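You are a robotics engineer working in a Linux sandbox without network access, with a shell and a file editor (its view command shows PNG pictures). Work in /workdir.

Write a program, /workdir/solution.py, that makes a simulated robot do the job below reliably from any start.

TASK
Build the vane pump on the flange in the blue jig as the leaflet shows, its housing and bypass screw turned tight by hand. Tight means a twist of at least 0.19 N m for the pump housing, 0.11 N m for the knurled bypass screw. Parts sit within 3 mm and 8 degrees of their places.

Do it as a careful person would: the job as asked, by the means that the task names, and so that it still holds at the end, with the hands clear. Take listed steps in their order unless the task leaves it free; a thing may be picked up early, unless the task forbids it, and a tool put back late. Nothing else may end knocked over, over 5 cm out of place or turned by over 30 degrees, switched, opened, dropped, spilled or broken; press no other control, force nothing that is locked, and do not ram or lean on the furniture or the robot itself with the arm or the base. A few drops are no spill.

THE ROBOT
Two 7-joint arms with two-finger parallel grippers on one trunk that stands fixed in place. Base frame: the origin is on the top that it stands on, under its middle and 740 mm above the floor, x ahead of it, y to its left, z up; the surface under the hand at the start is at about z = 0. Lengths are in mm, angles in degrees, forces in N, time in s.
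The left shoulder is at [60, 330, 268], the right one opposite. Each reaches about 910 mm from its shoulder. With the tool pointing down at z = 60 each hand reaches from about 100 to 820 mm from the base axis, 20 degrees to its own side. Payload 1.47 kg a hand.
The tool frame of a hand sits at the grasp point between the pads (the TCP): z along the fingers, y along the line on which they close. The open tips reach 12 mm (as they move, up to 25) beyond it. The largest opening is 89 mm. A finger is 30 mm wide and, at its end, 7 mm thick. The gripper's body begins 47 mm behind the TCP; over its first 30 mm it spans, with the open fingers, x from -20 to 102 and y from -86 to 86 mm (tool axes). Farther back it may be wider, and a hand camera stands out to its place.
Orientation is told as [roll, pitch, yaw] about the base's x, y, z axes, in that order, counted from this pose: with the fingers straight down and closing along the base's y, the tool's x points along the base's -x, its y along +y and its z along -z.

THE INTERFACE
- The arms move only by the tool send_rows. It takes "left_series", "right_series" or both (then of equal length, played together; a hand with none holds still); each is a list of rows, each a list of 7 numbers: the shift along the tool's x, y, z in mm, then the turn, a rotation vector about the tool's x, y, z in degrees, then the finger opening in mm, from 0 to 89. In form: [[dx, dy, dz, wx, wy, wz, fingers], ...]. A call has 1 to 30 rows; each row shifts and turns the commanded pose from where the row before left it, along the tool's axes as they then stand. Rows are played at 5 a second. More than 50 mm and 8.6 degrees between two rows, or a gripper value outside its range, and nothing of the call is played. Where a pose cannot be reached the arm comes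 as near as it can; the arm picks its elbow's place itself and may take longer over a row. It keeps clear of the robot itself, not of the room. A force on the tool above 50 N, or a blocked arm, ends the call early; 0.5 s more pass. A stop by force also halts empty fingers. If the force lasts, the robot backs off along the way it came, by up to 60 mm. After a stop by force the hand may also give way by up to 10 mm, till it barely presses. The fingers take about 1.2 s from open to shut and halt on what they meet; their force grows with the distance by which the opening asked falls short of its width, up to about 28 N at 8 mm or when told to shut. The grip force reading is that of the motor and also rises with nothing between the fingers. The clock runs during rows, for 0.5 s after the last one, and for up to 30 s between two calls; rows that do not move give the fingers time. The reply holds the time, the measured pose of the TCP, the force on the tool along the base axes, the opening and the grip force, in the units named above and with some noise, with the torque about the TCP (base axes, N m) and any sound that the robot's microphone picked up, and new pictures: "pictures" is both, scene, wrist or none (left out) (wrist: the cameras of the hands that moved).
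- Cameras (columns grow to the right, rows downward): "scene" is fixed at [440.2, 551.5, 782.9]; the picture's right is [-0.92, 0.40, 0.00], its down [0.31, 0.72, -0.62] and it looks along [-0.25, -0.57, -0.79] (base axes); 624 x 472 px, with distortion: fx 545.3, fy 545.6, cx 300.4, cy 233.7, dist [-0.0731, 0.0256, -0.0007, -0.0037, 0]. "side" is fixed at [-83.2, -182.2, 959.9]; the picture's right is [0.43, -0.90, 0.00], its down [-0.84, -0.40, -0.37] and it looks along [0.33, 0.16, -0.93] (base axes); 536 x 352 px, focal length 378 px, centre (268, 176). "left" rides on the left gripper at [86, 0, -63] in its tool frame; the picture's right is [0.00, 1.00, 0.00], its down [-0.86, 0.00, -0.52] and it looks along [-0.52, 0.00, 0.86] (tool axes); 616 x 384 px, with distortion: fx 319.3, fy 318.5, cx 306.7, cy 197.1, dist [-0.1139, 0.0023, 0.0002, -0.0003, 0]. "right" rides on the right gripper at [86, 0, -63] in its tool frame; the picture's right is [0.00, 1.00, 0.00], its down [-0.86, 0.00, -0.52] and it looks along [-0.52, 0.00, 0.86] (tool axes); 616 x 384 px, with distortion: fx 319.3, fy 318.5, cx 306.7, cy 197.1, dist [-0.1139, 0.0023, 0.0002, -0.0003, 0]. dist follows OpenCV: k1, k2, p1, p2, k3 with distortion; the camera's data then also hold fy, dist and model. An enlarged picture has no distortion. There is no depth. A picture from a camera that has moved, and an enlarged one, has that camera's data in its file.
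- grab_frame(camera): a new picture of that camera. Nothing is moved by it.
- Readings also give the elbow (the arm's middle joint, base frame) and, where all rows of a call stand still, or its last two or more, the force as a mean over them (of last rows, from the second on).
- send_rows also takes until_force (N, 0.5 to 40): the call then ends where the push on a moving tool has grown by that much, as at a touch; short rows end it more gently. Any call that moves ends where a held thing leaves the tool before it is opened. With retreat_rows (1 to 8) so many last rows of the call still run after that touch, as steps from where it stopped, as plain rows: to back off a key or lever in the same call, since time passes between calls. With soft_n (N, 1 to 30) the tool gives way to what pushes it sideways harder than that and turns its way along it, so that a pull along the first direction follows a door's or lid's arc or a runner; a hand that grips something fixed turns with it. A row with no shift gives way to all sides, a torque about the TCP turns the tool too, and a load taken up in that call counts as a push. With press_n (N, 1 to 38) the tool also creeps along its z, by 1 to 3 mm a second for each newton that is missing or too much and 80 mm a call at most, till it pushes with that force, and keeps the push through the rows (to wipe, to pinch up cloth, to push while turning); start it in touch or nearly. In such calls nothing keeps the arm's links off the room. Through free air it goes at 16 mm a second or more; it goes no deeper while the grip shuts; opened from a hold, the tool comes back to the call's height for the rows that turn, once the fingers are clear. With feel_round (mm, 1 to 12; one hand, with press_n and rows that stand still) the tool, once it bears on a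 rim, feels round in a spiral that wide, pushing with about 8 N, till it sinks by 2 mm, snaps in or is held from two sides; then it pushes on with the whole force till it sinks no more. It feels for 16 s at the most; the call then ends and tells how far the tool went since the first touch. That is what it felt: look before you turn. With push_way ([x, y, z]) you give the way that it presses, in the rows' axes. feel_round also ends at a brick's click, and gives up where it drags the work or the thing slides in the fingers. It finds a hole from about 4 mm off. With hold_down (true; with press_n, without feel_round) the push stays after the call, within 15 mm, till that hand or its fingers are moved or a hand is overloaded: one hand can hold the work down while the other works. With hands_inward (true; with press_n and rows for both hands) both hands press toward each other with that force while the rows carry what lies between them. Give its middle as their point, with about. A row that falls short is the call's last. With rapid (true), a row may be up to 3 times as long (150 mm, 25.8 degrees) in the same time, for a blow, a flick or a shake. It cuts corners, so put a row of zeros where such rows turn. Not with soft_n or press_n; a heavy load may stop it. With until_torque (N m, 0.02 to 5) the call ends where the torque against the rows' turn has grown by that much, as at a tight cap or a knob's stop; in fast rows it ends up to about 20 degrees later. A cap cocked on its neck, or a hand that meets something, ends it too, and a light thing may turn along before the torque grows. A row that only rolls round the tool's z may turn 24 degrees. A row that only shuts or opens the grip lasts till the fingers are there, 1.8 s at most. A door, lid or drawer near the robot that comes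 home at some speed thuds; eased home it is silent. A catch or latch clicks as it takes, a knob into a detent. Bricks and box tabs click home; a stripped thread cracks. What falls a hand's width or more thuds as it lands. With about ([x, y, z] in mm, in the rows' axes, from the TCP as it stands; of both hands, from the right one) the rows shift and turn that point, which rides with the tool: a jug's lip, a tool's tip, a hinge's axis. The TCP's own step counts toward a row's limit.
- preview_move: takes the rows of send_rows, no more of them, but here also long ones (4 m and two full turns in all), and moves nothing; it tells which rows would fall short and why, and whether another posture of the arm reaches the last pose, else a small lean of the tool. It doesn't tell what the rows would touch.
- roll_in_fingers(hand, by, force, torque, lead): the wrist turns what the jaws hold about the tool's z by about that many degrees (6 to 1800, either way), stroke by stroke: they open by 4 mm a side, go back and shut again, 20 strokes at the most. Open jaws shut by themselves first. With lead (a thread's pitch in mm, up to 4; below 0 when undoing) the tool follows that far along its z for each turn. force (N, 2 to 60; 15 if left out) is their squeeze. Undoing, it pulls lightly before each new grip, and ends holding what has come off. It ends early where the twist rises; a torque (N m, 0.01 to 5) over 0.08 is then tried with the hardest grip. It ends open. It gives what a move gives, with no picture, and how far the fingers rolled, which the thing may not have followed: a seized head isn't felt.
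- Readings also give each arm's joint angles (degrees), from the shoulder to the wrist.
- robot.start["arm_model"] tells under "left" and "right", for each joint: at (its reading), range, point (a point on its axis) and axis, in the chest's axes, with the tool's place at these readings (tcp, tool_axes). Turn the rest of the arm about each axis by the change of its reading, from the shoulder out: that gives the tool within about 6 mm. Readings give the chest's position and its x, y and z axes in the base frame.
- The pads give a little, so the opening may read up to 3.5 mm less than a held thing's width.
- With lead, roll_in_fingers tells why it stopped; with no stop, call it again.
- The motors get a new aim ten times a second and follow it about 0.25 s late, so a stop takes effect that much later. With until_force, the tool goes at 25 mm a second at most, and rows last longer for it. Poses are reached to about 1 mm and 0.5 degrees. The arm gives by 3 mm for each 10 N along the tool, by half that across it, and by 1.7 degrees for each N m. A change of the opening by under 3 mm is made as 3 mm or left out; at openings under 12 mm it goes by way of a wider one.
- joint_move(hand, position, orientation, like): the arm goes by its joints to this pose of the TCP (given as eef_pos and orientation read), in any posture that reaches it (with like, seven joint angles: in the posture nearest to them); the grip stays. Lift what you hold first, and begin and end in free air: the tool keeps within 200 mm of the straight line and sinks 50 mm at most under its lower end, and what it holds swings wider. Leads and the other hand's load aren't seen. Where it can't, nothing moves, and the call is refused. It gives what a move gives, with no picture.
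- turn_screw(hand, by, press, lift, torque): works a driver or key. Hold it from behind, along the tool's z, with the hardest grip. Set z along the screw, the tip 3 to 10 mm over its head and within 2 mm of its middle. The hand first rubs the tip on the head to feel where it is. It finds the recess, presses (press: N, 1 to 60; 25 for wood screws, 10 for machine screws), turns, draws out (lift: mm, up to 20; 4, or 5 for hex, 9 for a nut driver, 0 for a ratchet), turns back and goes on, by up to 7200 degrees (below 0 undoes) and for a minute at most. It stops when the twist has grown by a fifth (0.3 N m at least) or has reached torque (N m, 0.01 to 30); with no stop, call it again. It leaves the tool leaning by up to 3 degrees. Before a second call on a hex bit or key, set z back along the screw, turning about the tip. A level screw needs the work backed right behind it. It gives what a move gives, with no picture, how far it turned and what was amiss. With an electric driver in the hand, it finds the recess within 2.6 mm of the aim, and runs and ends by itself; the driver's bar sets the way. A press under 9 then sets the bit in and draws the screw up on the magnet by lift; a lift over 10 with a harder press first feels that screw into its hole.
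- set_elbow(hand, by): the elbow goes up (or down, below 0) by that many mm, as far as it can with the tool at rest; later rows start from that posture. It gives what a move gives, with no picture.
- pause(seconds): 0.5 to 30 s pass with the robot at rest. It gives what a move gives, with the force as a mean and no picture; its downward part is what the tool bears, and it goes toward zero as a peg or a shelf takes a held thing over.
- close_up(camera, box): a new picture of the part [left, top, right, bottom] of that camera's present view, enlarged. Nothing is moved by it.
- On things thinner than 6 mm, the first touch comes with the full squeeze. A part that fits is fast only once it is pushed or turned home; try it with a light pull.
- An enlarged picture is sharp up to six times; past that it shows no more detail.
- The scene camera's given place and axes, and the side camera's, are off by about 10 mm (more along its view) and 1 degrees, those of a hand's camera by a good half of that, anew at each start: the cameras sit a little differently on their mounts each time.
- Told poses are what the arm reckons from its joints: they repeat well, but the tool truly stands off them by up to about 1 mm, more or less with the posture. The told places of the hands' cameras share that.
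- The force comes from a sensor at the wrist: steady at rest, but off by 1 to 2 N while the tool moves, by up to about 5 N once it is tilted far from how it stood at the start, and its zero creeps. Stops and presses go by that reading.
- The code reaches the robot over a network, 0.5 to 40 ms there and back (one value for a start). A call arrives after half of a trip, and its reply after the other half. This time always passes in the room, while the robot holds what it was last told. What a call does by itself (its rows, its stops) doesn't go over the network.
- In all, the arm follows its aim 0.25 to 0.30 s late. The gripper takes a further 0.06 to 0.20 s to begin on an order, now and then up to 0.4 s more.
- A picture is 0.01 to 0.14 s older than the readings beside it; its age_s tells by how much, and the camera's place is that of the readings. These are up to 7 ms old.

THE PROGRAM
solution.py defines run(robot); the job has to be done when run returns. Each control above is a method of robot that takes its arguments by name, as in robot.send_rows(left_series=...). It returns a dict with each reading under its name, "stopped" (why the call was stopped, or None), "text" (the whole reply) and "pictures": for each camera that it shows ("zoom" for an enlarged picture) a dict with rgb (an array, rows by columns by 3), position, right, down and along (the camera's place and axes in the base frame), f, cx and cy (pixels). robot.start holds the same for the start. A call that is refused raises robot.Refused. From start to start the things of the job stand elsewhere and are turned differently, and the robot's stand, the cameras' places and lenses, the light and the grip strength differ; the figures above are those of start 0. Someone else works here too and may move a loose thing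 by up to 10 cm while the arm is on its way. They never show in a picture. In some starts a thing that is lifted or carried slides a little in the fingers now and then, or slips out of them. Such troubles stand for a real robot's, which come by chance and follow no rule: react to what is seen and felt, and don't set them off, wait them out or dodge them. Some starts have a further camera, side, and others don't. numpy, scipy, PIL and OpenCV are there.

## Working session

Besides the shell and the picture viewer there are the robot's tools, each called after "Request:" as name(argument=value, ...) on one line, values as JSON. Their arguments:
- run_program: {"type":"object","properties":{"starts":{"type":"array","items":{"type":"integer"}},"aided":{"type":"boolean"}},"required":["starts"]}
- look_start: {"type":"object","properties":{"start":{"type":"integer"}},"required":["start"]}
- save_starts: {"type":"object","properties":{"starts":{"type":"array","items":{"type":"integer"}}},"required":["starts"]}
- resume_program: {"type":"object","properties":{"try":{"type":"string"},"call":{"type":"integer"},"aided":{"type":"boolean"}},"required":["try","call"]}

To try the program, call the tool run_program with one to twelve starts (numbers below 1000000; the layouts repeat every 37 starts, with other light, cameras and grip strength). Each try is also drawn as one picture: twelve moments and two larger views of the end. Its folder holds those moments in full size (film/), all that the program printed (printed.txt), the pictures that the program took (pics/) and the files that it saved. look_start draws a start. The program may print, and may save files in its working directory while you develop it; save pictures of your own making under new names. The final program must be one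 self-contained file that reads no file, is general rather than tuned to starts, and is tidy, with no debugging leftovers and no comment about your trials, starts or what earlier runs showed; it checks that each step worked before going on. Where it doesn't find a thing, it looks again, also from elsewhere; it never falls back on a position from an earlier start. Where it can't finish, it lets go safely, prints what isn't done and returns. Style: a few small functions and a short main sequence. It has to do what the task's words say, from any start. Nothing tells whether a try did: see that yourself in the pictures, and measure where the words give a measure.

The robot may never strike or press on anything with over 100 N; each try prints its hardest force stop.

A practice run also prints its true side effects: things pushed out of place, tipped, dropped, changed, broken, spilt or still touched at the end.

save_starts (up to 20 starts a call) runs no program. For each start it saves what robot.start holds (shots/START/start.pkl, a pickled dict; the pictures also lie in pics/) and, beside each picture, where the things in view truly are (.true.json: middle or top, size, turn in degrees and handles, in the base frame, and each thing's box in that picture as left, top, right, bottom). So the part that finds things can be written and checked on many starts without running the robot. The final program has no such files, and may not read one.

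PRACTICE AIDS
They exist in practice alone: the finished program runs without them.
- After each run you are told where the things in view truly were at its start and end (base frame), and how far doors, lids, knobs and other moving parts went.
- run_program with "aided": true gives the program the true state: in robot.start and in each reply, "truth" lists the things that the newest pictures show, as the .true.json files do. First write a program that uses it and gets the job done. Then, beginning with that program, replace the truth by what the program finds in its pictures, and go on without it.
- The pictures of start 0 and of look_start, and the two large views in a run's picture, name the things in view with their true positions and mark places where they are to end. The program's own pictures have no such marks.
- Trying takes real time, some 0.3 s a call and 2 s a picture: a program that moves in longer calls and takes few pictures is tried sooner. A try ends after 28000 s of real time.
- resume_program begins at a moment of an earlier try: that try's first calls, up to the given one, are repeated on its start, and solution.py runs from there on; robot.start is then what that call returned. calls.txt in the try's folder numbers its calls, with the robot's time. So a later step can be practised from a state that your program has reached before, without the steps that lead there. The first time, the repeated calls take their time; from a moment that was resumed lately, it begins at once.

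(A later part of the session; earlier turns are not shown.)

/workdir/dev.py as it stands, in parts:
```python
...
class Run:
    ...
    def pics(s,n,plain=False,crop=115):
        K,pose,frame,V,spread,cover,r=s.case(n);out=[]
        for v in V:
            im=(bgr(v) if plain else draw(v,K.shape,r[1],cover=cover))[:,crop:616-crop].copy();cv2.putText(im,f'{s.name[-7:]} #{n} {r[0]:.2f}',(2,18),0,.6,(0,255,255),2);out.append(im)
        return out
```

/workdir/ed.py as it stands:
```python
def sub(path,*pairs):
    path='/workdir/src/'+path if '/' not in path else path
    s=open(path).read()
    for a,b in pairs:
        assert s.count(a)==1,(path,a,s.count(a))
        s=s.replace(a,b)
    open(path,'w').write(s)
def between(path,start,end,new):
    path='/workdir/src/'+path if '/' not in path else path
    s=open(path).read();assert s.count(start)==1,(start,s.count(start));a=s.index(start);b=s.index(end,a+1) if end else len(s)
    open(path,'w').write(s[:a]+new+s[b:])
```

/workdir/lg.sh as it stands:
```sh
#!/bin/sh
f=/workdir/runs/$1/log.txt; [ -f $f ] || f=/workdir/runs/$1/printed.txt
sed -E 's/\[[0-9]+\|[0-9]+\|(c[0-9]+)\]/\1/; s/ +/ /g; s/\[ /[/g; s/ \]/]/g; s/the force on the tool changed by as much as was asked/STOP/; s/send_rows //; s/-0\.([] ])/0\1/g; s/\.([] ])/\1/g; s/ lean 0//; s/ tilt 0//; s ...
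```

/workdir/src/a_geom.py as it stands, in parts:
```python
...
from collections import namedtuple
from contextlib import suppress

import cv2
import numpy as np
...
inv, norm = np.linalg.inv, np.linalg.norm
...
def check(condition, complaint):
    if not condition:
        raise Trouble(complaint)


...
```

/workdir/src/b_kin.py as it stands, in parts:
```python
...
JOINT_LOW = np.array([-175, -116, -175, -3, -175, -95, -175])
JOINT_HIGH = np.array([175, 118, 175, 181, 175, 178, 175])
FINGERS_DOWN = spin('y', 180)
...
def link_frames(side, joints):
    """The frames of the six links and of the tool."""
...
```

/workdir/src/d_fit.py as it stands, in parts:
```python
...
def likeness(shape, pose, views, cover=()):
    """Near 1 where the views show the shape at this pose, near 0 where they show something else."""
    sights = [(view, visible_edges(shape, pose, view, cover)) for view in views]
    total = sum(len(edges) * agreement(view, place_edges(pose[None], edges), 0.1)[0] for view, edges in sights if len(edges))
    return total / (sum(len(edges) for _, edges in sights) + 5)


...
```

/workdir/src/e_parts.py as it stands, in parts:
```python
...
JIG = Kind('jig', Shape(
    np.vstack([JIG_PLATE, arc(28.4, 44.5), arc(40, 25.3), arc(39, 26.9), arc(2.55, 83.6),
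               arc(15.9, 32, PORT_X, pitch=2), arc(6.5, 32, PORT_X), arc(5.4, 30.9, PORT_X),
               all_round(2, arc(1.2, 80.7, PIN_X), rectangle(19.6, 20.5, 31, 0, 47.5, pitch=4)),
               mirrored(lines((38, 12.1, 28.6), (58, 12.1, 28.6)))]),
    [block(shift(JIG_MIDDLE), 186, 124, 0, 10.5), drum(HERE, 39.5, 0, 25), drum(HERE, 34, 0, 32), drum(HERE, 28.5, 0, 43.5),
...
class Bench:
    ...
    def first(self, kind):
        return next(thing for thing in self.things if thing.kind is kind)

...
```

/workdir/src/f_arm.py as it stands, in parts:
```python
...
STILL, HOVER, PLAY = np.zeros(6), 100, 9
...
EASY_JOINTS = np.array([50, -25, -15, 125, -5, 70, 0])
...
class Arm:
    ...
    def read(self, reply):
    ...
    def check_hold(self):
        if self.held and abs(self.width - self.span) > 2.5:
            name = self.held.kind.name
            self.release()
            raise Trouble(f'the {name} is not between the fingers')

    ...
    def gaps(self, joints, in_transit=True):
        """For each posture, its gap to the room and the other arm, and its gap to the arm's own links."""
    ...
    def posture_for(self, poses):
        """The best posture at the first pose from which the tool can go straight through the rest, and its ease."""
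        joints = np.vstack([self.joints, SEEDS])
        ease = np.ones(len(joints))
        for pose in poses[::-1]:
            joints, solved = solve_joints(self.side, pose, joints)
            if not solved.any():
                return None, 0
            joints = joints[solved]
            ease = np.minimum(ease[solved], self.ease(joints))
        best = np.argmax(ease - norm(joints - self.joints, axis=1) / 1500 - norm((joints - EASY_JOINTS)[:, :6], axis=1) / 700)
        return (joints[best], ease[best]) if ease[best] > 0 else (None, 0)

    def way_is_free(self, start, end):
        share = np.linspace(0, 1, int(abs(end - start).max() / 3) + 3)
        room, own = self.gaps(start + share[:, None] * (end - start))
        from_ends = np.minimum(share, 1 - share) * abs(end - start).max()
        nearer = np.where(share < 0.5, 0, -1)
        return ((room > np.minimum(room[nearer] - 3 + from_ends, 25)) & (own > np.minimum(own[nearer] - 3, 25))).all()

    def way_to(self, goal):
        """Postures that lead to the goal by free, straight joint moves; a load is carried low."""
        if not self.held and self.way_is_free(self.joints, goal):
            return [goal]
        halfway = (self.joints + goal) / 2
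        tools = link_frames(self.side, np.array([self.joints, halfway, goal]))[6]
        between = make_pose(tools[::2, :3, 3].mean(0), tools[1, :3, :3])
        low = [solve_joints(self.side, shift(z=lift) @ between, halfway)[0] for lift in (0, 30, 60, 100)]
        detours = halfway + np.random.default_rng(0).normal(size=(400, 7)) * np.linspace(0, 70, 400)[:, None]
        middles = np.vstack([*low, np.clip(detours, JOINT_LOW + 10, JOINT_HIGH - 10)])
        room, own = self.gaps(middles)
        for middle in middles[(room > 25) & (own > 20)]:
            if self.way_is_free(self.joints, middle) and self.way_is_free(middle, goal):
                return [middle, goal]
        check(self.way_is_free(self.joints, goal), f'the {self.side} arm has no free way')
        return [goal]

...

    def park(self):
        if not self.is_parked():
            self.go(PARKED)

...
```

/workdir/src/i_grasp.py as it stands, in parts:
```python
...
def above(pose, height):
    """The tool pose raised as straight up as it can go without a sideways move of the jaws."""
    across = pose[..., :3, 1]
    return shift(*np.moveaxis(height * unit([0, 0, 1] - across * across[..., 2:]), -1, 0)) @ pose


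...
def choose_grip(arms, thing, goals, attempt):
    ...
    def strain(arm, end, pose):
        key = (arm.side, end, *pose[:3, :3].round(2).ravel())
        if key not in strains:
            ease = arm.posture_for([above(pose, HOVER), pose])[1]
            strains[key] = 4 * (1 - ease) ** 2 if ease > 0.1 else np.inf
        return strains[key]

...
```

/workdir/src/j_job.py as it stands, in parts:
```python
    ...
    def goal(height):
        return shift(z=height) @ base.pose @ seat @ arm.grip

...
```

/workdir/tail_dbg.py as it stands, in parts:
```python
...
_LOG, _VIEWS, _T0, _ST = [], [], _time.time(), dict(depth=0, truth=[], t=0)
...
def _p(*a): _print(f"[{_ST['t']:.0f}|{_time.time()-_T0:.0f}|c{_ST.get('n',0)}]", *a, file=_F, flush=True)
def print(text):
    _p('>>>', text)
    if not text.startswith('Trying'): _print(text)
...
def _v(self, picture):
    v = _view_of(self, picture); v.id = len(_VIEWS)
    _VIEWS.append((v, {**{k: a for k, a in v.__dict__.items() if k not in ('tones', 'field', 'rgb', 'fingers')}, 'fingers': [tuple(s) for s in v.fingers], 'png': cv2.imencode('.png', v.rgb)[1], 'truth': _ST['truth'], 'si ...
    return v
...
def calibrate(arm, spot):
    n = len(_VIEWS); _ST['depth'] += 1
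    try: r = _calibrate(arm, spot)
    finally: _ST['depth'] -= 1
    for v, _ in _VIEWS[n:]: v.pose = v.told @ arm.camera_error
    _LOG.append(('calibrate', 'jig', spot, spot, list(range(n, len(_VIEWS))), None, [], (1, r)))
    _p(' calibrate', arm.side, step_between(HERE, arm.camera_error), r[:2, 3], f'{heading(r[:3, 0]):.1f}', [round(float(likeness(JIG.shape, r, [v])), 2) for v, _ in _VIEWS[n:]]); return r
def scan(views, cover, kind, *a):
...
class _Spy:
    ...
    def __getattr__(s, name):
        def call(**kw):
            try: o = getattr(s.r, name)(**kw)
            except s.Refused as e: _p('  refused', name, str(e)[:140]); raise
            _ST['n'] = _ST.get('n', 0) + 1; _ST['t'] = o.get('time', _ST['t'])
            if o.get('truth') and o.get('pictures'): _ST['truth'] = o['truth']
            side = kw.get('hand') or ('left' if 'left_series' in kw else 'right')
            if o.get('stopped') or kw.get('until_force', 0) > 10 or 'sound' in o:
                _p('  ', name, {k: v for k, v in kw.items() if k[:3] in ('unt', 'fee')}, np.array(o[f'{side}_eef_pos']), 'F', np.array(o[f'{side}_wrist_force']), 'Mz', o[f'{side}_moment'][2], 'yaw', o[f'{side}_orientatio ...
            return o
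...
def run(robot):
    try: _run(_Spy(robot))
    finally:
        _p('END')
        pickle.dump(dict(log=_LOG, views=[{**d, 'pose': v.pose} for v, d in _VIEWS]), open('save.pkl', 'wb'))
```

Request:
run_program(starts=[0,1,2,3,4,6,7,8,10,11,12,13], aided=true)

```text
start 0: the program ran to its end; ended at 1432 s after 743 calls; force stops 0; side effects: none; picture: runs/025_start0/film.png
truly, at the start (base frame, mm): carbon end plate middle [250.0, 318.0, 13.0], turned 176.0 degrees; slotted rotor middle [23.0, 200.0, 11.0], turned 97.0 degrees; cam ring middle [342.0, 46.0, 11.0], turned 49.0 degrees; carbon vane middle [190.0, -184.0, 19.0], turned 7.0 degrees; carbon vane middle [195.0, -224.0, 19.0], turned 7.0 degrees; carbon vane middle [199.0, -264.0, 19.0], turned 7.0 degrees; carbon vane middle [204.0, -303.0, 19.0], turned 7.0 degrees; carbon end plate middle [127.0, 21.0, 5.0], turned -1.0 degrees; pump housing middle [346.0, -117.0, 38.0], turned -59.0 degrees; knurled bypass screw middle [277.0, -256.0, 20.0], turned -39.0 degrees; leaflet middle [513.0, -60.0, 133.0], turned -91.0 degrees; kitting board middle [250.0, -238.0, 12.0], turned -83.0 degrees; brass elbow middle [541.0, -476.0, 12.0], turned -83.0 degrees; kitting board middle [250.0, 231.0, 4.0], turned -92.0 degrees; brass elbow middle [590.0, -476.0, 12.0], turned 167.0 degrees; brass elbow middle [541.0, -525.0, 12.0], turned 178.0 degrees
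truly, at the end (base frame, mm): carbon end plate middle [250.0, 30.0, 80.0], turned 90.0 degrees; slotted rotor middle [250.0, 30.0, 64.0], turned -135.0 degrees; cam ring middle [250.0, 30.0, 64.0], turned -90.0 degrees; carbon end plate middle [250.0, 30.0, 49.0], turned 90.0 degrees; pump housing middle [250.0, 30.0, 68.0], turned -22.0 degrees; knurled bypass screw middle [250.0, -42.0, 39.0], turned 128.0 degrees; kitting board middle [250.0, -238.0, 12.0], turned -83.0 degrees; leaflet middle [513.0, -60.0, 133.0], turned -91.0 degrees; kitting board middle [250.0, 231.0, 4.0], turned -92.0 degrees
Stopped, as the bypass screw could not be tightened. Not done: bypass screw.

start 1: the program ran to its end; ended at 957 s after 475 calls; force stops 0; side effects: none; picture: runs/025_start1/film.png
truly, at the start (base frame, mm): carbon end plate middle [415.0, 135.0, 5.0], turned 1.0 degrees; slotted rotor middle [166.0, -46.0, 11.0], turned -96.0 degrees; cam ring middle [179.0, 191.0, 19.0], turned -4.0 degrees; carbon vane middle [264.0, -273.0, 19.0], turned -4.0 degrees; carbon vane middle [261.0, -313.0, 19.0], turned -4.0 degrees; carbon vane middle [259.0, -353.0, 19.0], turned -4.0 degrees; carbon vane middle [256.0, -393.0, 19.0], turned -4.0 degrees; carbon end plate middle [301.0, 55.0, 10.0], turned -121.0 degrees; pump housing middle [423.0, -313.0, 41.0], turned -54.0 degrees; knurled bypass screw middle [316.0, -507.0, 12.0], turned -141.0 degrees; leaflet middle [599.0, -128.0, 133.0], turned -97.0 degrees; kitting board middle [227.0, 140.0, 4.0], turned -68.0 degrees
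truly, at the end (base frame, mm): carbon end plate middle [415.0, 135.0, 5.0], turned 1.0 degrees; slotted rotor middle [300.0, -120.0, 64.0], turned 135.0 degrees; cam ring middle [300.0, -120.0, 64.0], turned -90.0 degrees; carbon vane middle [260.0, -273.0, 20.0], turned -4.0 degrees; carbon vane middle [262.0, -313.0, 19.0], turned -4.0 degrees; carbon vane middle [259.0, -353.0, 19.0], turned -4.0 degrees; carbon vane middle [256.0, -393.0, 19.0], turned -4.0 degrees; carbon end plate middle [301.0, -120.0, 49.0], turned -90.0 degrees; pump housing middle [423.0, -313.0, 41.0], turned -54.0 degrees; knurled bypass screw middle [316.0, -507.0, 12.0], turned -141.0 degrees
Stopped, as the vane 1 could not be fitted. Not done: vane 1, vane 2, vane 3, vane 4, upper end plate, housing, bypass screw.

start 2: the simulator could not run this start; take another

start 3: the program ran to its end; ended at 610 s after 350 calls; force stops 0; side effects: none; picture: runs/025_start3/film.png
truly, at the start (base frame, mm): carbon end plate middle [364.0, 254.0, 13.0], turned 107.0 degrees; slotted rotor middle [123.0, 181.0, 11.0], turned -155.0 degrees; cam ring middle [205.0, 11.0, 11.0], turned 176.0 degrees; carbon vane middle [234.0, -113.0, 19.0], turned -3.0 degrees; carbon vane middle [231.0, -153.0, 19.0], turned -3.0 degrees; carbon vane middle [229.0, -193.0, 19.0], turned -3.0 degrees; carbon vane middle [227.0, -233.0, 19.0], turned -3.0 degrees; carbon end plate middle [421.0, 3.0, 5.0], turned 85.0 degrees; pump housing middle [390.0, -116.0, 40.0], turned -124.0 degrees; knurled bypass screw middle [500.0, -161.0, 12.0], turned 73.0 degrees; leaflet middle [592.0, 126.0, 133.0], turned -84.0 degrees; kitting board middle [283.0, -176.0, 12.0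], turned -93.0 degrees; kitting board middle [318.0, 339.0, 4.0], turned -76.0 degrees
truly, at the end (base frame, mm): carbon end plate middle [364.0, 254.0, 13.0], turned 107.0 degrees; slotted rotor middle [125.0, 186.0, 11.0], turned -141.0 degrees; cam ring middle [205.0, 11.0, 11.0], turned 176.0 degrees; carbon vane middle [234.0, -113.0, 19.0], turned -3.0 degrees; carbon end plate middle [301.0, 80.0, 49.0], turned -90.0 degrees; pump housing middle [390.0, -116.0, 40.0], turned -124.0 degrees; knurled bypass screw middle [500.0, -161.0, 12.0], turned 73.0 degrees
Stopped, as the rotor could not be fitted. Not done: rotor, cam ring, vane 1, vane 2, vane 3, vane 4, upper end plate, housing, bypass screw.

start 4: the simulator could not run this start; take another

start 6: the simulator could not run this start; take another

start 7: the program did not end by itself; ended at 491 s after 260 calls; force stops 0; side effects: none; picture: runs/025_start7/film.png
truly, at the start (base frame, mm): carbon end plate middle [501.0, 297.0, 5.0], turned -27.0 degrees; slotted rotor middle [139.0, -119.0, 11.0], turned 0.0 degrees; cam ring middle [95.0, 152.0, 11.0], turned -137.0 degrees; carbon vane middle [296.0, -161.0, 19.0], turned -9.0 degrees; carbon vane middle [290.0, -200.0, 19.0], turned -9.0 degrees; carbon vane middle [284.0, -240.0, 19.0], turned -9.0 degrees; carbon vane middle [278.0, -279.0, 19.0], turned -9.0 degrees; carbon end plate middle [428.0, 34.0, 5.0], turned 9.0 degrees; pump housing middle [389.0, -160.0, 42.0], turned -47.0 degrees; knurled bypass screw middle [348.0, -255.0, 20.0], turned 169.0 degrees; leaflet middle [615.0, 23.0, 133.0], turned -93.0 degrees; kitting board middle [339.0, -228.0, 12.0], turned -99.0 degrees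; kitting board middle [290.0, 250.0, 4.0], turned -90.0 degrees; brass elbow middle [591.0, -476.0, 12.0], turned -83.0 degrees; brass elbow middle [640.0, -476.0, 12.0], turned 167.0 degrees; brass elbow middle [591.0, -525.0, 12.0], turned 178.0 degrees
truly, at the end (base frame, mm): carbon end plate middle [501.0, 297.0, 5.0], turned -27.0 degrees; slotted rotor middle [300.0, 30.0, 64.0], turned -45.0 degrees; cam ring middle [300.0, 30.0, 64.0], turned -90.0 degrees; carbon vane middle [310.0, 21.0, 64.0], turned -45.0 degrees; carbon vane middle [310.0, 39.0, 64.0], turned 46.0 degrees; carbon vane middle [290.0, 40.0, 64.0], turned 136.0 degrees; carbon vane middle [281.0, -280.0, 20.0], turned -9.0 degrees; carbon end plate middle [300.0, 30.0, 49.0], turned 90.0 degrees; pump housing middle [389.0, -160.0, 42.0], turned -47.0 degrees; knurled bypass screw middle [348.0, -255.0, 20.0], turned 169.0 degrees; kitting board middle [339.0, -228.0, 12.0], turned -99.0 degrees; brass elbow middle [591.0, -476.0, 12.0], turned -83.0 degrees; leaflet middle [615.0, 23.0, 133.0], turned -93.0 degrees; brass elbow middle [591.0, -525.0, 12.0], turned 178.0 degrees; parts bin middle [640.0, -500.0, 30.0], turned -90.0 degrees; brass elbow middle [640.0, -525.0, 12.0], turned 47.0 degrees

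start 8: the program ran to its end; ended at 1090 s after 288 calls; force stops 0; side effects: none; picture: runs/025_start8/film.png
truly, at the start (base frame, mm): carbon end plate middle [287.0, 437.0, 10.0], turned -60.0 degrees; slotted rotor middle [247.0, 236.0, 19.0], turned -18.0 degrees; cam ring middle [141.0, 203.0, 11.0], turned 119.0 degrees; carbon vane middle [210.0, -146.0, 19.0], turned -3.0 degrees; carbon vane middle [208.0, -186.0, 19.0], turned -3.0 degrees; carbon vane middle [206.0, -226.0, 19.0], turned -3.0 degrees; carbon vane middle [203.0, -266.0, 19.0], turned -3.0 degrees; carbon end plate middle [326.0, 216.0, 10.0], turned 0.0 degrees; pump housing middle [325.0, -129.0, 42.0], turned -11.0 degrees; knurled bypass screw middle [329.0, -348.0, 12.0], turned 101.0 degrees; leaflet middle [523.0, -48.0, 133.0], turned -80.0 degrees; kitting board middle [260.0, -209.0, 12.0], turned -93.0 degrees; kitting board middle [320.0, 324.0, 4.0], turned -92.0 degrees; brass elbow middle [541.0, -426.0, 12.0], turned -83.0 degrees; brass elbow middle [590.0, -426.0, 12.0], turned 167.0 degrees; parts bin middle [590.0, -450.0, 30.0], turned -90.0 degrees
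truly, at the end (base frame, mm): carbon end plate middle [287.0, 437.0, 10.0], turned -60.0 degrees; slotted rotor middle [250.0, 80.0, 64.0], turned 134.0 degrees; cam ring middle [250.0, 80.0, 64.0], turned -90.0 degrees; carbon vane middle [207.0, -145.0, 21.0], turned -3.0 degrees; carbon vane middle [208.0, -186.0, 19.0], turned -3.0 degrees; carbon vane middle [206.0, -226.0, 19.0], turned -3.0 degrees; carbon vane middle [203.0, -266.0, 19.0], turned -3.0 degrees; carbon end plate middle [250.0, 80.0, 49.0], turned -90.0 degrees; pump housing middle [325.0, -130.0, 42.0], turned -11.0 degrees; knurled bypass screw middle [329.0, -348.0, 12.0], turned 101.0 degrees
Stopped, as the vane 1 could not be fitted. Not done: vane 1, vane 2, vane 3, vane 4, upper end plate, housing, bypass screw.

start 10: the program ran to its end; ended at 1110 s after 481 calls; force stops 0; side effects: wp ring is still touched; picture: runs/025_start10/film.png
truly, at the start (base frame, mm): carbon end plate middle [414.0, 165.0, 5.0], turned -133.0 degrees; slotted rotor middle [126.0, -54.0, 11.0], turned -106.0 degrees; cam ring middle [93.0, 127.0, 11.0], turned 29.0 degrees; carbon vane middle [252.0, -270.0, 19.0], turned -6.0 degrees; carbon vane middle [248.0, -310.0, 19.0], turned -6.0 degrees; carbon vane middle [244.0, -350.0, 19.0], turned -6.0 degrees; carbon vane middle [241.0, -390.0, 19.0], turned -6.0 degrees; carbon end plate middle [439.0, -81.0, 5.0], turned -150.0 degrees; pump housing middle [371.0, -322.0, 42.0], turned -95.0 degrees; knurled bypass screw middle [468.0, -389.0, 12.0], turned 114.0 degrees; kitting board middle [299.0, -335.0, 12.0], turned -96.0 degrees; brass elbow middle [591.0, -626.0, 12.0], turned -83.0 degrees; brass elbow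 middle [591.0, -675.0, 12.0], turned 178.0 degrees; kitting board middle [290.0, 100.0, 4.0], turned -90.0 degrees; brass elbow middle [640.0, -626.0, 12.0], turned 167.0 degrees; parts bin middle [640.0, -650.0, 30.0], turned -90.0 degrees
truly, at the end (base frame, mm): carbon end plate middle [414.0, 165.0, 5.0], turned -133.0 degrees; slotted rotor middle [300.0, -120.0, 64.0], turned -45.0 degrees; cam ring middle [272.0, 682.0, 395.0], turned 84.0 degrees; carbon vane middle [252.0, -270.0, 19.0], turned -6.0 degrees; carbon vane middle [248.0, -310.0, 19.0], turned -6.0 degrees; carbon vane middle [244.0, -350.0, 19.0], turned -6.0 degrees; carbon vane middle [241.0, -390.0, 19.0], turned -6.0 degrees; carbon end plate middle [300.0, -120.0, 49.0], turned 90.0 degrees; pump housing middle [371.0, -322.0, 42.0], turned -95.0 degrees; knurled bypass screw middle [468.0, -389.0, 12.0], turned 114.0 degrees
Stopped, as the cam ring could not be fitted. Not done: cam ring, vane 1, vane 2, vane 3, vane 4, upper end plate, housing, bypass screw.

start 11: the program did not end by itself; ended at 410 s after 204 calls; force stops 0; side effects: wp ring is still touched; picture: runs/025_start11/film.png
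truly, at the start (base frame, mm): carbon end plate middle [102.0, 16.0, 5.0], turned 127.0 degrees; slotted rotor middle [215.0, 362.0, 11.0], turned -22.0 degrees; cam ring middle [136.0, 209.0, 11.0], turned 55.0 degrees; carbon vane middle [252.0, -207.0, 19.0], turned -1.0 degrees; carbon vane middle [251.0, -247.0, 19.0], turned -1.0 degrees; carbon vane middle [251.0, -287.0, 19.0], turned -1.0 degrees; carbon vane middle [250.0, -327.0, 19.0], turned -1.0 degrees; carbon end plate middle [119.0, -103.0, 5.0], turned 40.0 degrees; pump housing middle [425.0, -208.0, 39.0], turned -74.0 degrees; knurled bypass screw middle [257.0, -423.0, 12.0], turned 136.0 degrees; leaflet middle [604.0, -48.0, 133.0], turned -92.0 degrees; brass elbow middle [591.0, -526.0, 12.0], turned -83.0 degrees; brass elbow middle [591.0, -575.0, 12.0], turned 178.0 degrees; kitting board middle [290.0, 200.0, 4.0], turned -90.0 degrees; brass elbow middle [640.0, -526.0, 12.0], turned 167.0 degrees; parts bin middle [640.0, -550.0, 30.0], turned -90.0 degrees
truly, at the end (base frame, mm): carbon end plate middle [102.0, 16.0, 5.0], turned 127.0 degrees; slotted rotor middle [300.0, -20.0, 64.0], turned 45.0 degrees; cam ring middle [207.0, 103.0, 139.0], turned 30.0 degrees; carbon vane middle [252.0, -207.0, 19.0], turned -1.0 degrees; carbon vane middle [251.0, -247.0, 19.0], turned -1.0 degrees; carbon vane middle [251.0, -287.0, 19.0], turned -1.0 degrees; carbon vane middle [250.0, -327.0, 19.0], turned -1.0 degrees; carbon end plate middle [300.0, -20.0, 49.0], turned -90.0 degrees; pump housing middle [425.0, -208.0, 39.0], turned -74.0 degrees; knurled bypass screw middle [257.0, -423.0, 12.0], turned 136.0 degrees; kitting board middle [290.0, 200.0, 4.0], turned -90.0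 degrees; kitting board middle [304.0, -267.0, 12.0], turned -91.0 degrees; leaflet middle [604.0, -48.0, 133.0], turned -92.0 degrees

start 12: the program did not end by itself; ended at 359 s after 176 calls; force stops 0; side effects: wp vane0 is still touched; picture: runs/025_start12/film.png
truly, at the start (base frame, mm): carbon end plate middle [282.0, 227.0, 13.0], turned 55.0 degrees; slotted rotor middle [367.0, 11.0, 11.0], turned 167.0 degrees; cam ring middle [308.0, 338.0, 15.0], turned -163.0 degrees; carbon vane middle [243.0, -204.0, 19.0], turned -30.0 degrees; carbon vane middle [223.0, -238.0, 19.0], turned -30.0 degrees; carbon vane middle [203.0, -273.0, 19.0], turned -30.0 degrees; carbon vane middle [183.0, -308.0, 19.0], turned -30.0 degrees; carbon end plate middle [40.0, 184.0, 5.0], turned 165.0 degrees; pump housing middle [291.0, -257.0, 42.0], turned -135.0 degrees; knurled bypass screw middle [231.0, -317.0, 20.0], turned -13.0 degrees; leaflet middle [533.0, -59.0, 133.0], turned -89.0 degrees; kitting board middle [259.0, -282.0, 12.0], turned -120.0 degrees; kitting board middle [287.0, 215.0, 4.0], turned -120.0 degrees; brass elbow middle [541.0, -526.0, 12.0], turned -83.0 degrees
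truly, at the end (base frame, mm): carbon end plate middle [250.0, -20.0, 49.0], turned -90.0 degrees; slotted rotor middle [250.0, -20.0, 64.0], turned -45.0 degrees; cam ring middle [250.0, -20.0, 64.0], turned -90.0 degrees; carbon vane middle [272.0, -108.0, 143.0], turned 14.0 degrees; carbon vane middle [223.0, -239.0, 19.0], turned -30.0 degrees; carbon end plate middle [40.0, 184.0, 5.0], turned 165.0 degrees; pump housing middle [291.0, -257.0, 42.0], turned -135.0 degrees; knurled bypass screw middle [231.0, -317.0, 20.0], turned -13.0 degrees; kitting board middle [259.0, -282.0, 12.0], turned -120.0 degrees; leaflet middle [533.0, -59.0, 133.0], turned -89.0 degrees; kitting board middle [287.0, 215.0, 4.0], turned -120.0 degrees

start 13: the simulator could not run this start; take another
```

```bash
cd /workdir; free -m; cat /sys/fs/cgroup/memory.max /sys/fs/cgroup/memory.events 2>/dev/null; ls runs | tail -13; for k in 0 1 3 7 8 10 11 12; do echo "== $k"; ls runs/025_start$k | tr '\n' ' '; tail -n 3 runs/025_start$k/printed.txt | cut -c1-150; ./lg.sh 025_start$k | grep ">>>" | cut -c1-110 | sed 's/>>> Trying again://' | head -9; done
```

```text
               total        used        free      shared  buff/cache   available
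Mem:            3984         360        3455          13         393        3624
Swap:              0           0           0
024_start9
025_start0
025_start1
025_start10
025_start11
025_start12
025_start13
025_start2
025_start3
025_start4
025_start6
025_start7
025_start8
== 0
calls.txt film film.png log.txt pics printed.txt save.pkl solution.py Stopped, as the bypass screw could not be tightened. Not done: bypass screw.
c114  the left arm cannot go on: it found no way there; nothing moved
c140  the left arm cannot go on: it found no way there; nothing moved
c234  the right arm cannot go on: it found no way there; nothing moved
c253  the right arm cannot go on: it found no way there; nothing moved
c272  the right arm cannot go on: it found no way there; nothing moved
c291  the right arm cannot go on: it found no way there; nothing moved
c311  the right arm cannot go on: it found no way there; nothing moved
c407  the left arm cannot go on: it found no way there; nothing moved
c434  the left arm cannot go on: it found no way there; nothing moved
== 1
calls.txt film film.png log.txt pics printed.txt save.pkl solution.py Stopped, as the vane 1 could not be fitted. Not done: vane 1, vane 2, vane 3, vane 4, upper end plate, housing, bypass screw.
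c125  the left arm cannot go on: it found no way there; nothing moved
c146  the left arm cannot go on: it found no way there; nothing moved
c167  the left arm cannot go on: it found no way there; nothing moved
c213  the right arm cannot go on: it found no way there; nothing moved
c238  the right arm cannot go on: it found no way there; nothing moved
c262  the right arm cannot go on: it found no way there; nothing moved
c283  the right arm cannot go on: it found no way there; nothing moved
c308  the right arm cannot go on: it found no way there; nothing moved
c335  the right arm cannot go on: it found no way there; nothing moved
== 3
calls.txt film film.png log.txt pics printed.txt save.pkl solution.py Stopped, as the rotor could not be fitted. Not done: rotor, cam ring, vane 1, vane 2, vane 3, vane 4, upper end plate, housing, bypass screw.
c111  the left arm cannot go on: it found no way there; nothing moved
c135  the rotor is not between the fingers
c160  the left arm cannot go on: it found no way there; nothing moved
c188  the left arm cannot go on: it found no way there; nothing moved
c210  the left arm cannot go on: it found no way there; nothing moved
c238  the left arm cannot go on: it found no way there; nothing moved
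c268  the left arm cannot go on: it found no way there; nothing moved
c291  the left arm cannot go on: it found no way there; nothing moved
c301 >>> Stopped, as the rotor could not be fitted Not done: rotor, cam ring, vane 1, vane 2, vane 3, vane 4, 
== 7
calls.txt film film.png log.txt pics printed.txt solution.py c209  the right arm cannot go on: it found no way there; nothing moved
c231  the right arm cannot go on: it found no way there; nothing moved
== 8
calls.txt film film.png log.txt pics printed.txt save.pkl solution.py Stopped, as the vane 1 could not be fitted. Not done: vane 1, vane 2, vane 3, vane 4, upper end plate, housing, bypass screw.
c149  the right arm cannot go on: it found no way there; nothing moved
c175  no hand can get at the vane
c180  no hand can get at the vane
c201  no hand can get at the vane
c206  no hand can get at the vane
c227  no hand can get at the vane
c244  no hand can get at the vane
c261  no hand can get at the vane
c278 >>> Stopped, as the vane 1 could not be fitted Not done: vane 1, vane 2, vane 3, vane 4, upper end plate,
== 10
calls.txt film film.png log.txt pics printed.txt save.pkl solution.py Stopped, as the cam ring could not be fitted. Not done: cam ring, vane 1, vane 2, vane 3, vane 4, upper end plate, housing, bypass screw.
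c159  the cam ring does not go in
c214  the cam ring does not go in
c258  the cam ring is not to be seen in the hand
c317  the cam ring does not go in
c370  the cam ring does not go in
c421  the cam ring does not go in
c437  no hand can get at the cam ring
c455  no hand can get at the cam ring
c473 >>> Stopped, as the cam ring could not be fitted Not done: cam ring, vane 1, vane 2, vane 3, vane 4, uppe
== 11
calls.txt film film.png log.txt pics printed.txt solution.py c127  the left arm cannot go on: it found no way there; nothing moved
c177  the cam ring does not go in
c197  the left arm cannot go on: it found no way there; nothing moved
== 12
calls.txt film film.png log.txt pics printed.txt solution.py c148  the right arm cannot go on: it found no way there; nothing moved
c168  the right arm cannot go on: it found no way there; nothing moved
```

```bash
cd /workdir; ./lg.sh 025_start12 | sed -n '/GRIP vane/,$p' | head -12 | cut -c1-170; sed -n 140,156p runs/025_start12/calls.txt | tr '\n' ';' | cut -c1-700; echo; ./lg.sh 025_start10 | sed -n '/GRIP cam/,$p' | head -17 | cut -c1-190; ./lg.sh 025_start8 | sed -n '/>>>/,$p' | head -6 | cut -c1-190; grep -c refused runs/024*/printed.txt runs/025*/log.txt | tr '\n' ' '
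```

```text
c134 GRIP vane right slant 0 yaw 150
c140 #37 search vane 0.48 [0.2 -1.7 0 0 0 2] [243.4 -203.3 19] err [0.4 0.7 0] yaw 2 true [-0.2 -2.5 0]
c145 refused joint_move it found no way there; nothing moved
c146 refused joint_move it found no way there; nothing moved
c147 refused joint_move it found no way there; nothing moved
c148 refused joint_move it found no way there; nothing moved
c148 >>> Trying again: the right arm cannot go on: it found no way there; nothing moved
c151 {'until_force': 5} [243.4 -203.3 53.8] F [0.3 0.2 -0.3] Mz 0.0 yaw 151.6 w 3.9 STOP 
c158 #38 recognise vane 2 [243.5 -203.4 18] 0.66 [243.5 -202.3 18.7] err [0.5 1.7 -0.3] yaw 1
c158 GRIP vane right slant 0 yaw 150
c161 #39 search vane 0.53 [0 -1.1 0 0 0 2.2] [243.4 -203.4 18.7] err [0.4 0.6 -0.3] yaw 3 true [-0.5 -1.7 0.3]
c166 refused joint_move it found no way there; nothing moved
140 306.3 s close_up;141 308.8 s send_rows;142 311.8 s send_rows;143 314.5 s send_rows;144 316.1 s send_rows;145 317.9 s send_rows;146 319.7 s joint_move;147 320.8 s joint_move;148 321.7 s joint_move;149 323.5 s joint_move;150 324.8 s joint_move;151 329.5 s send_rows;152 331.1 s send_rows;153 332.8 s send_rows;154 335.1 s joint_move;155 337.4 s joint_move;156 337.4 s close_up;

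c115 GRIP cam ring left slant 0 yaw -127
c123 #30 search cam ring 0.53 [-0.1 0.1 0 0 0 8.6] [93.9 127.6 11.7] err [0.9 0.6 0.7] yaw -87 true [-1.1 -0.5 -0.7]
c133 #31 search cam ring 0.46 [0.8 -0.9 -0.3 0 -0.4 -7] [299 -120.6 139.4] err [0 0.4 0.4] yaw 86 true [1 -0.6 -0.7]
c133 #32 search cam ring 0.44 [0.7 -0.9 -0.2 0 -0.1 1] [299.2 -120.6 139.5] err [0.2 0.4 0.5] yaw -86 true [1 -0.6 -0.7]
c134 #33 search jig 0.62 [0.3 1.3 0 0 0 -0.1] [300.5 -119.5 42] 
c137 {'until_force': 12} [302.1 -120.4 110.8] F [0.2 0.1 -2.5] Mz 0.02 yaw -143.1 w 57.1 STOP 
c139 {'until_force': 12} [299.1 -120.4 98.3] F [0.4 -0.1 -2.5] Mz 0.02 yaw -143.1 w 56.4 STOP 
c142 #34 search cam ring 0.07 [2.5 0.4 4.5 0 0.1 8.8] [296.3 -121.8 145.3] err [-1.7 -1.8 -8.7] yaw 89 tilt 1 true [0.1 0 13.2]
c142 #35 search cam ring 0.40 [4.4 -1.2 9.2 0 2.8 -8.3] [293.8 -121.7 150] lean 3 err [-4.2 -1.7 -4] yaw 72 tilt 1 true [0.1 0 13.2]
c143 #36 search jig 0.65 [-0.3 0 0 0 0 0] [300.2 -119.5 42] 
c146 {'until_force': 12} [306.1 -116.9 97.3] F [0.1 -0.2 -2.5] Mz 0.02 yaw -135.6 w 56.4 STOP 
c147 {'feel_round': 3} [304.5 -112.5 88.9] F [-0.3 0.1 -1.2] Mz 0.02 yaw -135.7 w 56.4 it sank and bears again, or is held from two sides 
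c148 {'until_force': 12} [305.1 -113.2 88.9] F [0.1 -0.1 -2.2] Mz 0.01 yaw -135.8 w 56.4 STOP 
c151 #37 search cam ring 0.42 [-1.4 1.3 -0.3 0 -0.9 -8.4] [301.4 -115.4 140.2] lean 1 err [-2.6 -2.4 -4.8] yaw 64 tilt 4 true [-4.9 1.5 4.5]
c151 #38 search cam ring 0.48 [-5.1 1.5 4.4 0 -6.2 -1.2] [304.2 -112.9 144.8] lean 6 err [0.2 0.1 -0.2] yaw 71 tilt 4 true [-4.9 1.5 4.5]
c152 #39 search jig 0.63 [0.2 0.4 0 0 0 0] [300.4 -119.1 42] 
c155 {'until_force': 12} [304.2 -117 96.5] F [0.1 0 -1.6] Mz 0.01 yaw -126.7 w 56.4 STOP 
c149 >>> Trying again: the right arm cannot go on: it found no way there; nothing moved
c152 {'until_force': 5} [210 -145.1 53.5] F [0.5 0.4 -0.1] Mz -0.01 yaw 179.0 w 4.0 STOP 
c159 #36 recognise vane 2 [210.2 -145.2 18] 0.48 [205.8 -145.8 11.7] lean 90 err [-1.2 -0.8 -9.3] yaw 2 tilt 25
c163 #37 scan vane 2 0.81@304,-20 0.79@196,-20 0.64@322,-328 0.61@338,-311
c167 #38 recognise vane 2 [196.5 -20 10] 0.39 [186.1 -6.3 15.5] lean 90 err [-20.9 138.7 -5.5] yaw 70 tilt 25
c171 #39 recognise vane 2 [304.5 -20 10] 0.38 [312.4 -16.7 8.4] lean 90 err [105.4 128.3 -12.6] yaw 63 tilt 25
runs/024_start3/printed.txt:8 runs/024_start5/printed.txt:6 runs/024_start7/printed.txt:4 runs/024_start9/printed.txt:5 runs/025_start0/log.txt:70 runs/025_start1/log.txt:54 runs/025_start10/log.txt:6 runs/025_start11/log.txt:7 runs/025_start12/log.txt:8 runs/025_start13/log.txt:13 runs/025_start2/log.txt:27 runs/025_start3/log.txt:46 runs/025_start4/log.txt:2 runs/025_start6/log.txt:33 runs/025_start7/log.txt:10 runs/025_start8/log.txt:8 
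```

```bash
cd /workdir; python - <<'E'
from ed import *
sub('/workdir/tail_dbg.py',
("_VIEWS.append((v, {","_VIEWS.append((self, {"),
("    for v, _ in _VIEWS[n:]: v.pose = v.told @ arm.camera_error\n",""),
(", [round(float(likeness(JIG.shape, r, [v])), 2) for v, _ in _VIEWS[n:]])",")"),
("[{**d, 'pose': v.pose} for v, d in _VIEWS]","[{**d, 'pose': d['told'] @ a.camera_error} for a, d in _VIEWS]"),
("_p('  refused', name, str(e)[:140])","_p('  refused', name, str(e)[:30], *[np.round(kw[k]) for k in ('position', 'orientation', 'like') if k in kw])"))
E
cat > solution.py <<'E'
import numpy as np
def run(robot):
    s=robot.start;p=np.array(s['right_eef_pos']);o=np.array(s['right_orientation']);j=np.array(s['right_joint angles']);print(p,o,j)
    for dp,dy in (((0,0,0),0),((0,8,0),0),((0,0,0),-10),((0,0,0),-20),((0,0,0),-40),((0,0,0),10),((0,0,0),20),((0,0,40),-10),((0,30,0),0)):
        try:
            r=robot.joint_move(hand='right',position=(p+dp).tolist(),orientation=(o+[0,0,dy]).tolist(),like=(j+[0,0,0,0,0,0,-dy]).tolist());print(dp,dy,'ok',r['right_joint angles'])
        except robot.Refused as e: print(dp,dy,e)
E
for k in 2 4 6 13; do tail -n 1 runs/025_start$k/log.txt | cut -c1-60; done; for k in 7 11 12; do tail -n 1 runs/025_start$k/log.txt | cut -c1-60; done
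```

```text
[685|1147|c297]  #63 scan vane 2 0.69@246,79 0.67@354,82 0.5
[654|1151|c305]  #74 recognise cam ring 2 [299.3 -14.5  82. 
[743|1179|c361] >>> Trying again: no hand can get at the van
[683|1189|c282]  #57 recognise vane 2 [ 142.7 -289.2    8. ]
[486|782|c246]  #55 scan vane 2 0.78@246,-68 0.58@441,-156 0
[410|667|c197] >>> Trying again: the left arm cannot go on: 
[359|559|c168] >>> Trying again: the right arm cannot go on:
```

Request:
resume_program(try="025_start12", call=148)

```text
start 12: the program ran to its end; ended at 328 s after 9 calls; force stops 0; side effects: wp vane0 is still touched; picture: runs/026_start12/film.png
truly, at the start (base frame, mm): carbon end plate middle [282.0, 227.0, 13.0], turned 55.0 degrees; slotted rotor middle [367.0, 11.0, 11.0], turned 167.0 degrees; cam ring middle [308.0, 338.0, 15.0], turned -163.0 degrees; carbon vane middle [243.0, -204.0, 19.0], turned -30.0 degrees; carbon vane middle [223.0, -238.0, 19.0], turned -30.0 degrees; carbon vane middle [203.0, -273.0, 19.0], turned -30.0 degrees; carbon vane middle [183.0, -308.0, 19.0], turned -30.0 degrees; carbon end plate middle [40.0, 184.0, 5.0], turned 165.0 degrees; pump housing middle [291.0, -257.0, 42.0], turned -135.0 degrees; knurled bypass screw middle [231.0, -317.0, 20.0], turned -13.0 degrees; leaflet middle [533.0, -59.0, 133.0], turned -89.0 degrees; kitting board middle [259.0, -282.0, 12.0], turned -120.0 degrees; kitting board middle [287.0, 215.0, 4.0], turned -120.0 degrees; brass elbow middle [541.0, -526.0, 12.0], turned -83.0 degrees
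truly, at the end (base frame, mm): carbon end plate middle [250.0, -20.0, 49.0], turned -90.0 degrees; slotted rotor middle [250.0, -20.0, 64.0], turned -45.0 degrees; cam ring middle [250.0, -20.0, 64.0], turned -90.0 degrees; carbon vane middle [293.0, -67.0, 184.0], turned -35.0 degrees; carbon vane middle [223.0, -239.0, 19.0], turned -30.0 degrees; carbon vane middle [203.0, -273.0, 19.0], turned -30.0 degrees; carbon vane middle [183.0, -308.0, 19.0], turned -30.0 degrees; carbon end plate middle [40.0, 184.0, 5.0], turned 165.0 degrees; pump housing middle [291.0, -257.0, 42.0], turned -135.0 degrees; knurled bypass screw middle [231.0, -317.0, 20.0], turned -13.0 degrees; leaflet middle [533.0, -59.0, 133.0], turned -89.0 degrees; kitting board middle [259.0, -282.0, 12.0], turned -120.0 degrees; kitting board middle [287.0, 215.0, 4.0], turned -120.0 degrees
[ 281.  -119.6  197.6] [-60.4 -14.4 145.5] [ 70.7 -65.9 -31.8 174.7 126.9  -9.8 -49.4]
(0, 0, 0) 0 ok [70.7, -65.8, -31.7, 174.7, 126.9, -9.8, -49.3]
(0, 8, 0) 0 ok [69.4, -62.0, -28.8, 174.3, 128.2, -6.2, -48.0]
(0, 0, 0) -10 it found no way there; nothing moved
(0, 0, 0) -20 it found no way there; nothing moved
(0, 0, 0) -40 it found no way there; nothing moved
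(0, 0, 0) 10 ok [86.4, -78.6, -51.7, 168.7, 120.5, -24.7, -63.4]
(0, 0, 0) 20 ok [97.6, -91.3, -61.2, 161.1, 120.6, -38.9, -77.7]
(0, 0, 40) -10 ok [62.7, -63.3, -7.7, 172.1, 137.5, -12.3, -35.1]
(0, 30, 0) 0 ok [62.8, -53.1, -15.7, 174.3, 128.4, 3.6, -38.1]
```

```bash
cd /workdir; python - <<'E'
from ed import *
between('f_arm.py',"    def way_to(self","    def park(self",'''    def ways_to(self, goal):
        """Postures by way of which free, straight joint moves lead to the goal, the most direct first."""
        if self.way_is_free(self.joints, goal):
            yield [goal]
        detours = np.random.default_rng(0).normal(size=(400, 7)) * np.linspace(4, 70, 400)[:, None]
        middles = np.clip((self.joints + goal) / 2 + detours, JOINT_LOW + 10, JOINT_HIGH - 10)
        room, own = self.gaps(middles)
        for middle in middles[(room > 35) & (own > 20)]:
            if self.way_is_free(self.joints, middle) and self.way_is_free(middle, goal):
                yield [middle, goal]

    def jump(self, goal):
        """A straight joint move, halved until the tool keeps near the straight line; tells whether the robot took it."""
        tools = link_frames(self.side, np.linspace(self.joints, goal, 9))[6]
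        path = tools[:, :3, 3]
        swing = norm(path - np.linspace(path[0], path[-1], 9), axis=1).max()
        if swing < 120 and path[:, 2].min() > path[::8, 2].min() - 30:
            angles = Rotation.from_matrix((tools[-1] @ FINGERS_DOWN)[:3, :3]).as_euler('xyz', degrees=True)
            with suppress(self.robot.Refused):
                stopped = self.read(self.robot.joint_move(hand=self.side, position=path[-1].tolist(),
                                                          orientation=angles.tolist(), like=goal.tolist()))
                self.aim = self.pose if stopped else tools[-1]
                self.check_hold()
                check(not stopped, f'the {self.side} arm was stopped: {stopped}')
                return True
        return abs(goal - self.joints).max() > 15 and self.jump((self.joints + goal) / 2) and self.jump(goal)

    def go(self, goal):
        check(any(all(map(self.jump, way)) for way in islice(self.ways_to(goal), 4)), f'the {self.side} arm has no free way')

''')
sub('a_geom.py',("from contextlib import suppress\n","from contextlib import suppress\nfrom itertools import islice\n"))
sub('f_arm.py',("""        best = np.argmax(ease - norm(joints - self.joints, axis=1) / 1500 - norm((joints - EASY_JOINTS)[:, :6], axis=1) / 700)
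""","""        swing = norm(joints - self.joints, axis=1) / (300 if self.held else 1500)
        best = np.argmax(ease - swing - norm((joints - EASY_JOINTS)[:, :6], axis=1) / 700 - 2 * (ease < 0.1))
"""))
sub('i_grasp.py',("""            ease = arm.posture_for([above(pose, HOVER), pose])[1]
            strains[key] = 4 * (1 - ease) ** 2 if ease > 0.1 else np.inf
""","""            joints, ease = arm.posture_for([above(pose, HOVER), pose])
            strains[key] = 4 * (1 - ease) ** 2 + 1.5 * (abs(joints[4]) > 90) if ease > 0.1 else np.inf
"""))
E
cat > t11.py <<'E'
from dev import *
R=Run('025_start8');ims=[]
for n in (36,38,39): ims+=R.pics(n,crop=130)
cv2.imwrite('pics/m29.png',cv2.resize(np.hstack(ims),None,fx=.5,fy=.5,interpolation=cv2.INTER_AREA))
E
python t11.py; for k in 0 1 2 6 7 8 13; do ./lg.sh 025_start$k | grep "recognise vane" | awk -v k=$k '{$1="";$3="";$4="";$5="";print k $0}' | cut -c1-100 | head -5; done
```

```text
0 #46    [194.3 -223.3 18] 0.58 [194.1 -223.5 18.5] err [0.1 0.5 -0.5] yaw -0
0 #48    [193.6 -223.4 18] 0.54 [195.2 -222.8 17.9] err [0.2 1.2 -1.1] yaw -7
0 #50    [193.8 -223.5 18] 0.57 [195.1 -223 18.5] err [0.1 1 -0.5] yaw -4
0 #52    [194.9 -223.5 18] 0.57 [194.2 -223.2 18.6] err [-0.8 0.8 -0.4] yaw -1
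0 #54    [193.6 -223.4 18] 0.56 [194.7 -222.9 18.2] err [0.7 1.1 -0.8] yaw -4
1 #43    [265.3 -273.8 18] 0.69 [264.8 -273.7 18.8] err [0.8 -0.7 -0.2] yaw -2
1 #45    [265.9 -274.3 18] 0.67 [265.2 -273.9 18.9] err [1.2 -0.9 -0.1] yaw -2
1 #47    [265.5 -274 18] 0.67 [265.1 -273.8 19] err [1.1 -0.8 0] yaw -1
1 #49    [266.4 -274 18] 0.64 [262 -273.1 20.9] lean 23 err [1 -0.1 -0.1] tilt 24
1 #51    [261.9 -273.4 18] 0.62 [262 -273.3 21.1] lean 23 err [1 -0.3 0.1] yaw 1 tilt 24
2 #51    [179.2 -21.8 18] 0.52 [179.6 -22.5 19.9] err [1.6 -1.5 0.9] yaw -2
2 #55    [179.6 -22.7 18] 0.57 [179 -22.2 19] err [1 -1.2 0] yaw 0
2 #62    [158 -56.5 18] 0.48 [163.6 -66.9 11.7] lean 87 err [2.6 -9.9 -8.3] yaw -1 tilt 49
6 #50    [236.9 -240 18] 0.59 [235.9 -239.5 18.5] err [-1.1 0.5 -0.5] yaw -1
6 #52    [236.4 -240.3 18] 0.64 [231.1 -241.7 18.7] err [-0.9 0.3 -0.3] yaw -1
6 #54    [231.6 -242.1 18] 0.59 [231.3 -242.2 17.4] err [-0.7 -0.2 -1.6] yaw -2
6 #56    [231.4 -241.7 18] 0.59 [229.5 -241.6 17.7] err [-1.5 -0.6 -1.3] yaw -0
6 #58    [229.3 -241.3 18] 0.56 [230.5 -240.8 17.5] err [-0.5 0.2 -1.5] yaw -3
7 #52    [278.2 -280.3 18] 0.61 [277.3 -279.5 18.4] err [0.3 -0.5 -0.6] yaw -3
7 #54    [278.1 -280.2 18] 0.47 [279.1 -269.5 0.5] lean 90 err [-1.9 10.5 -19.5] yaw 88 tilt 42
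8 #36    [210.2 -145.2 18] 0.48 [205.8 -145.8 11.7] lean 90 err [-1.2 -0.8 -9.3] yaw 2 tilt 25
8 #38    [196.5 -20 10] 0.39 [186.1 -6.3 15.5] lean 90 err [-20.9 138.7 -5.5] yaw 70 tilt 25
8 #39    [304.5 -20 10] 0.38 [312.4 -16.7 8.4] lean 90 err [105.4 128.3 -12.6] yaw 63 tilt 25
8 #40    [174 -119 8] 0.38 [187.8 -109 3.5] lean 90 err [-19.2 36 -17.5] yaw 75 tilt 25
8 #41    [187.8 -109 8] 0.33 [201.4 -109.6 3.5] lean 90 err [-5.6 35.4 -17.5] yaw 17 tilt 25
13 #45    [187.4 -213.8 18] 0.44 [181.6 -213.6 19.3] err [-2.4 -1.6 -0.7] yaw -3 tilt 17
13 #49    [185.3 -214.4 18] 0.50 [177.9 -211.3 11.2] lean 90 err [-0.1 -0.3 -8.8] yaw -12 tilt 57
13 #51    [159 -237.5 8] 0.63 [171.7 -238.8 2] lean 90 err [16.7 -2.8 -11] yaw -32 tilt 90
13 #52    [145.5 -288.5 8] 0.59 [143 -290.1 13.8] lean 90 err [1 -2.1 -0.2] yaw -21 tilt 90
13 #53    [143 -290.1 8] 0.63 [143 -289.2 13.8] lean 90 err [1 -1.2 -0.2] yaw -71 tilt 90
```

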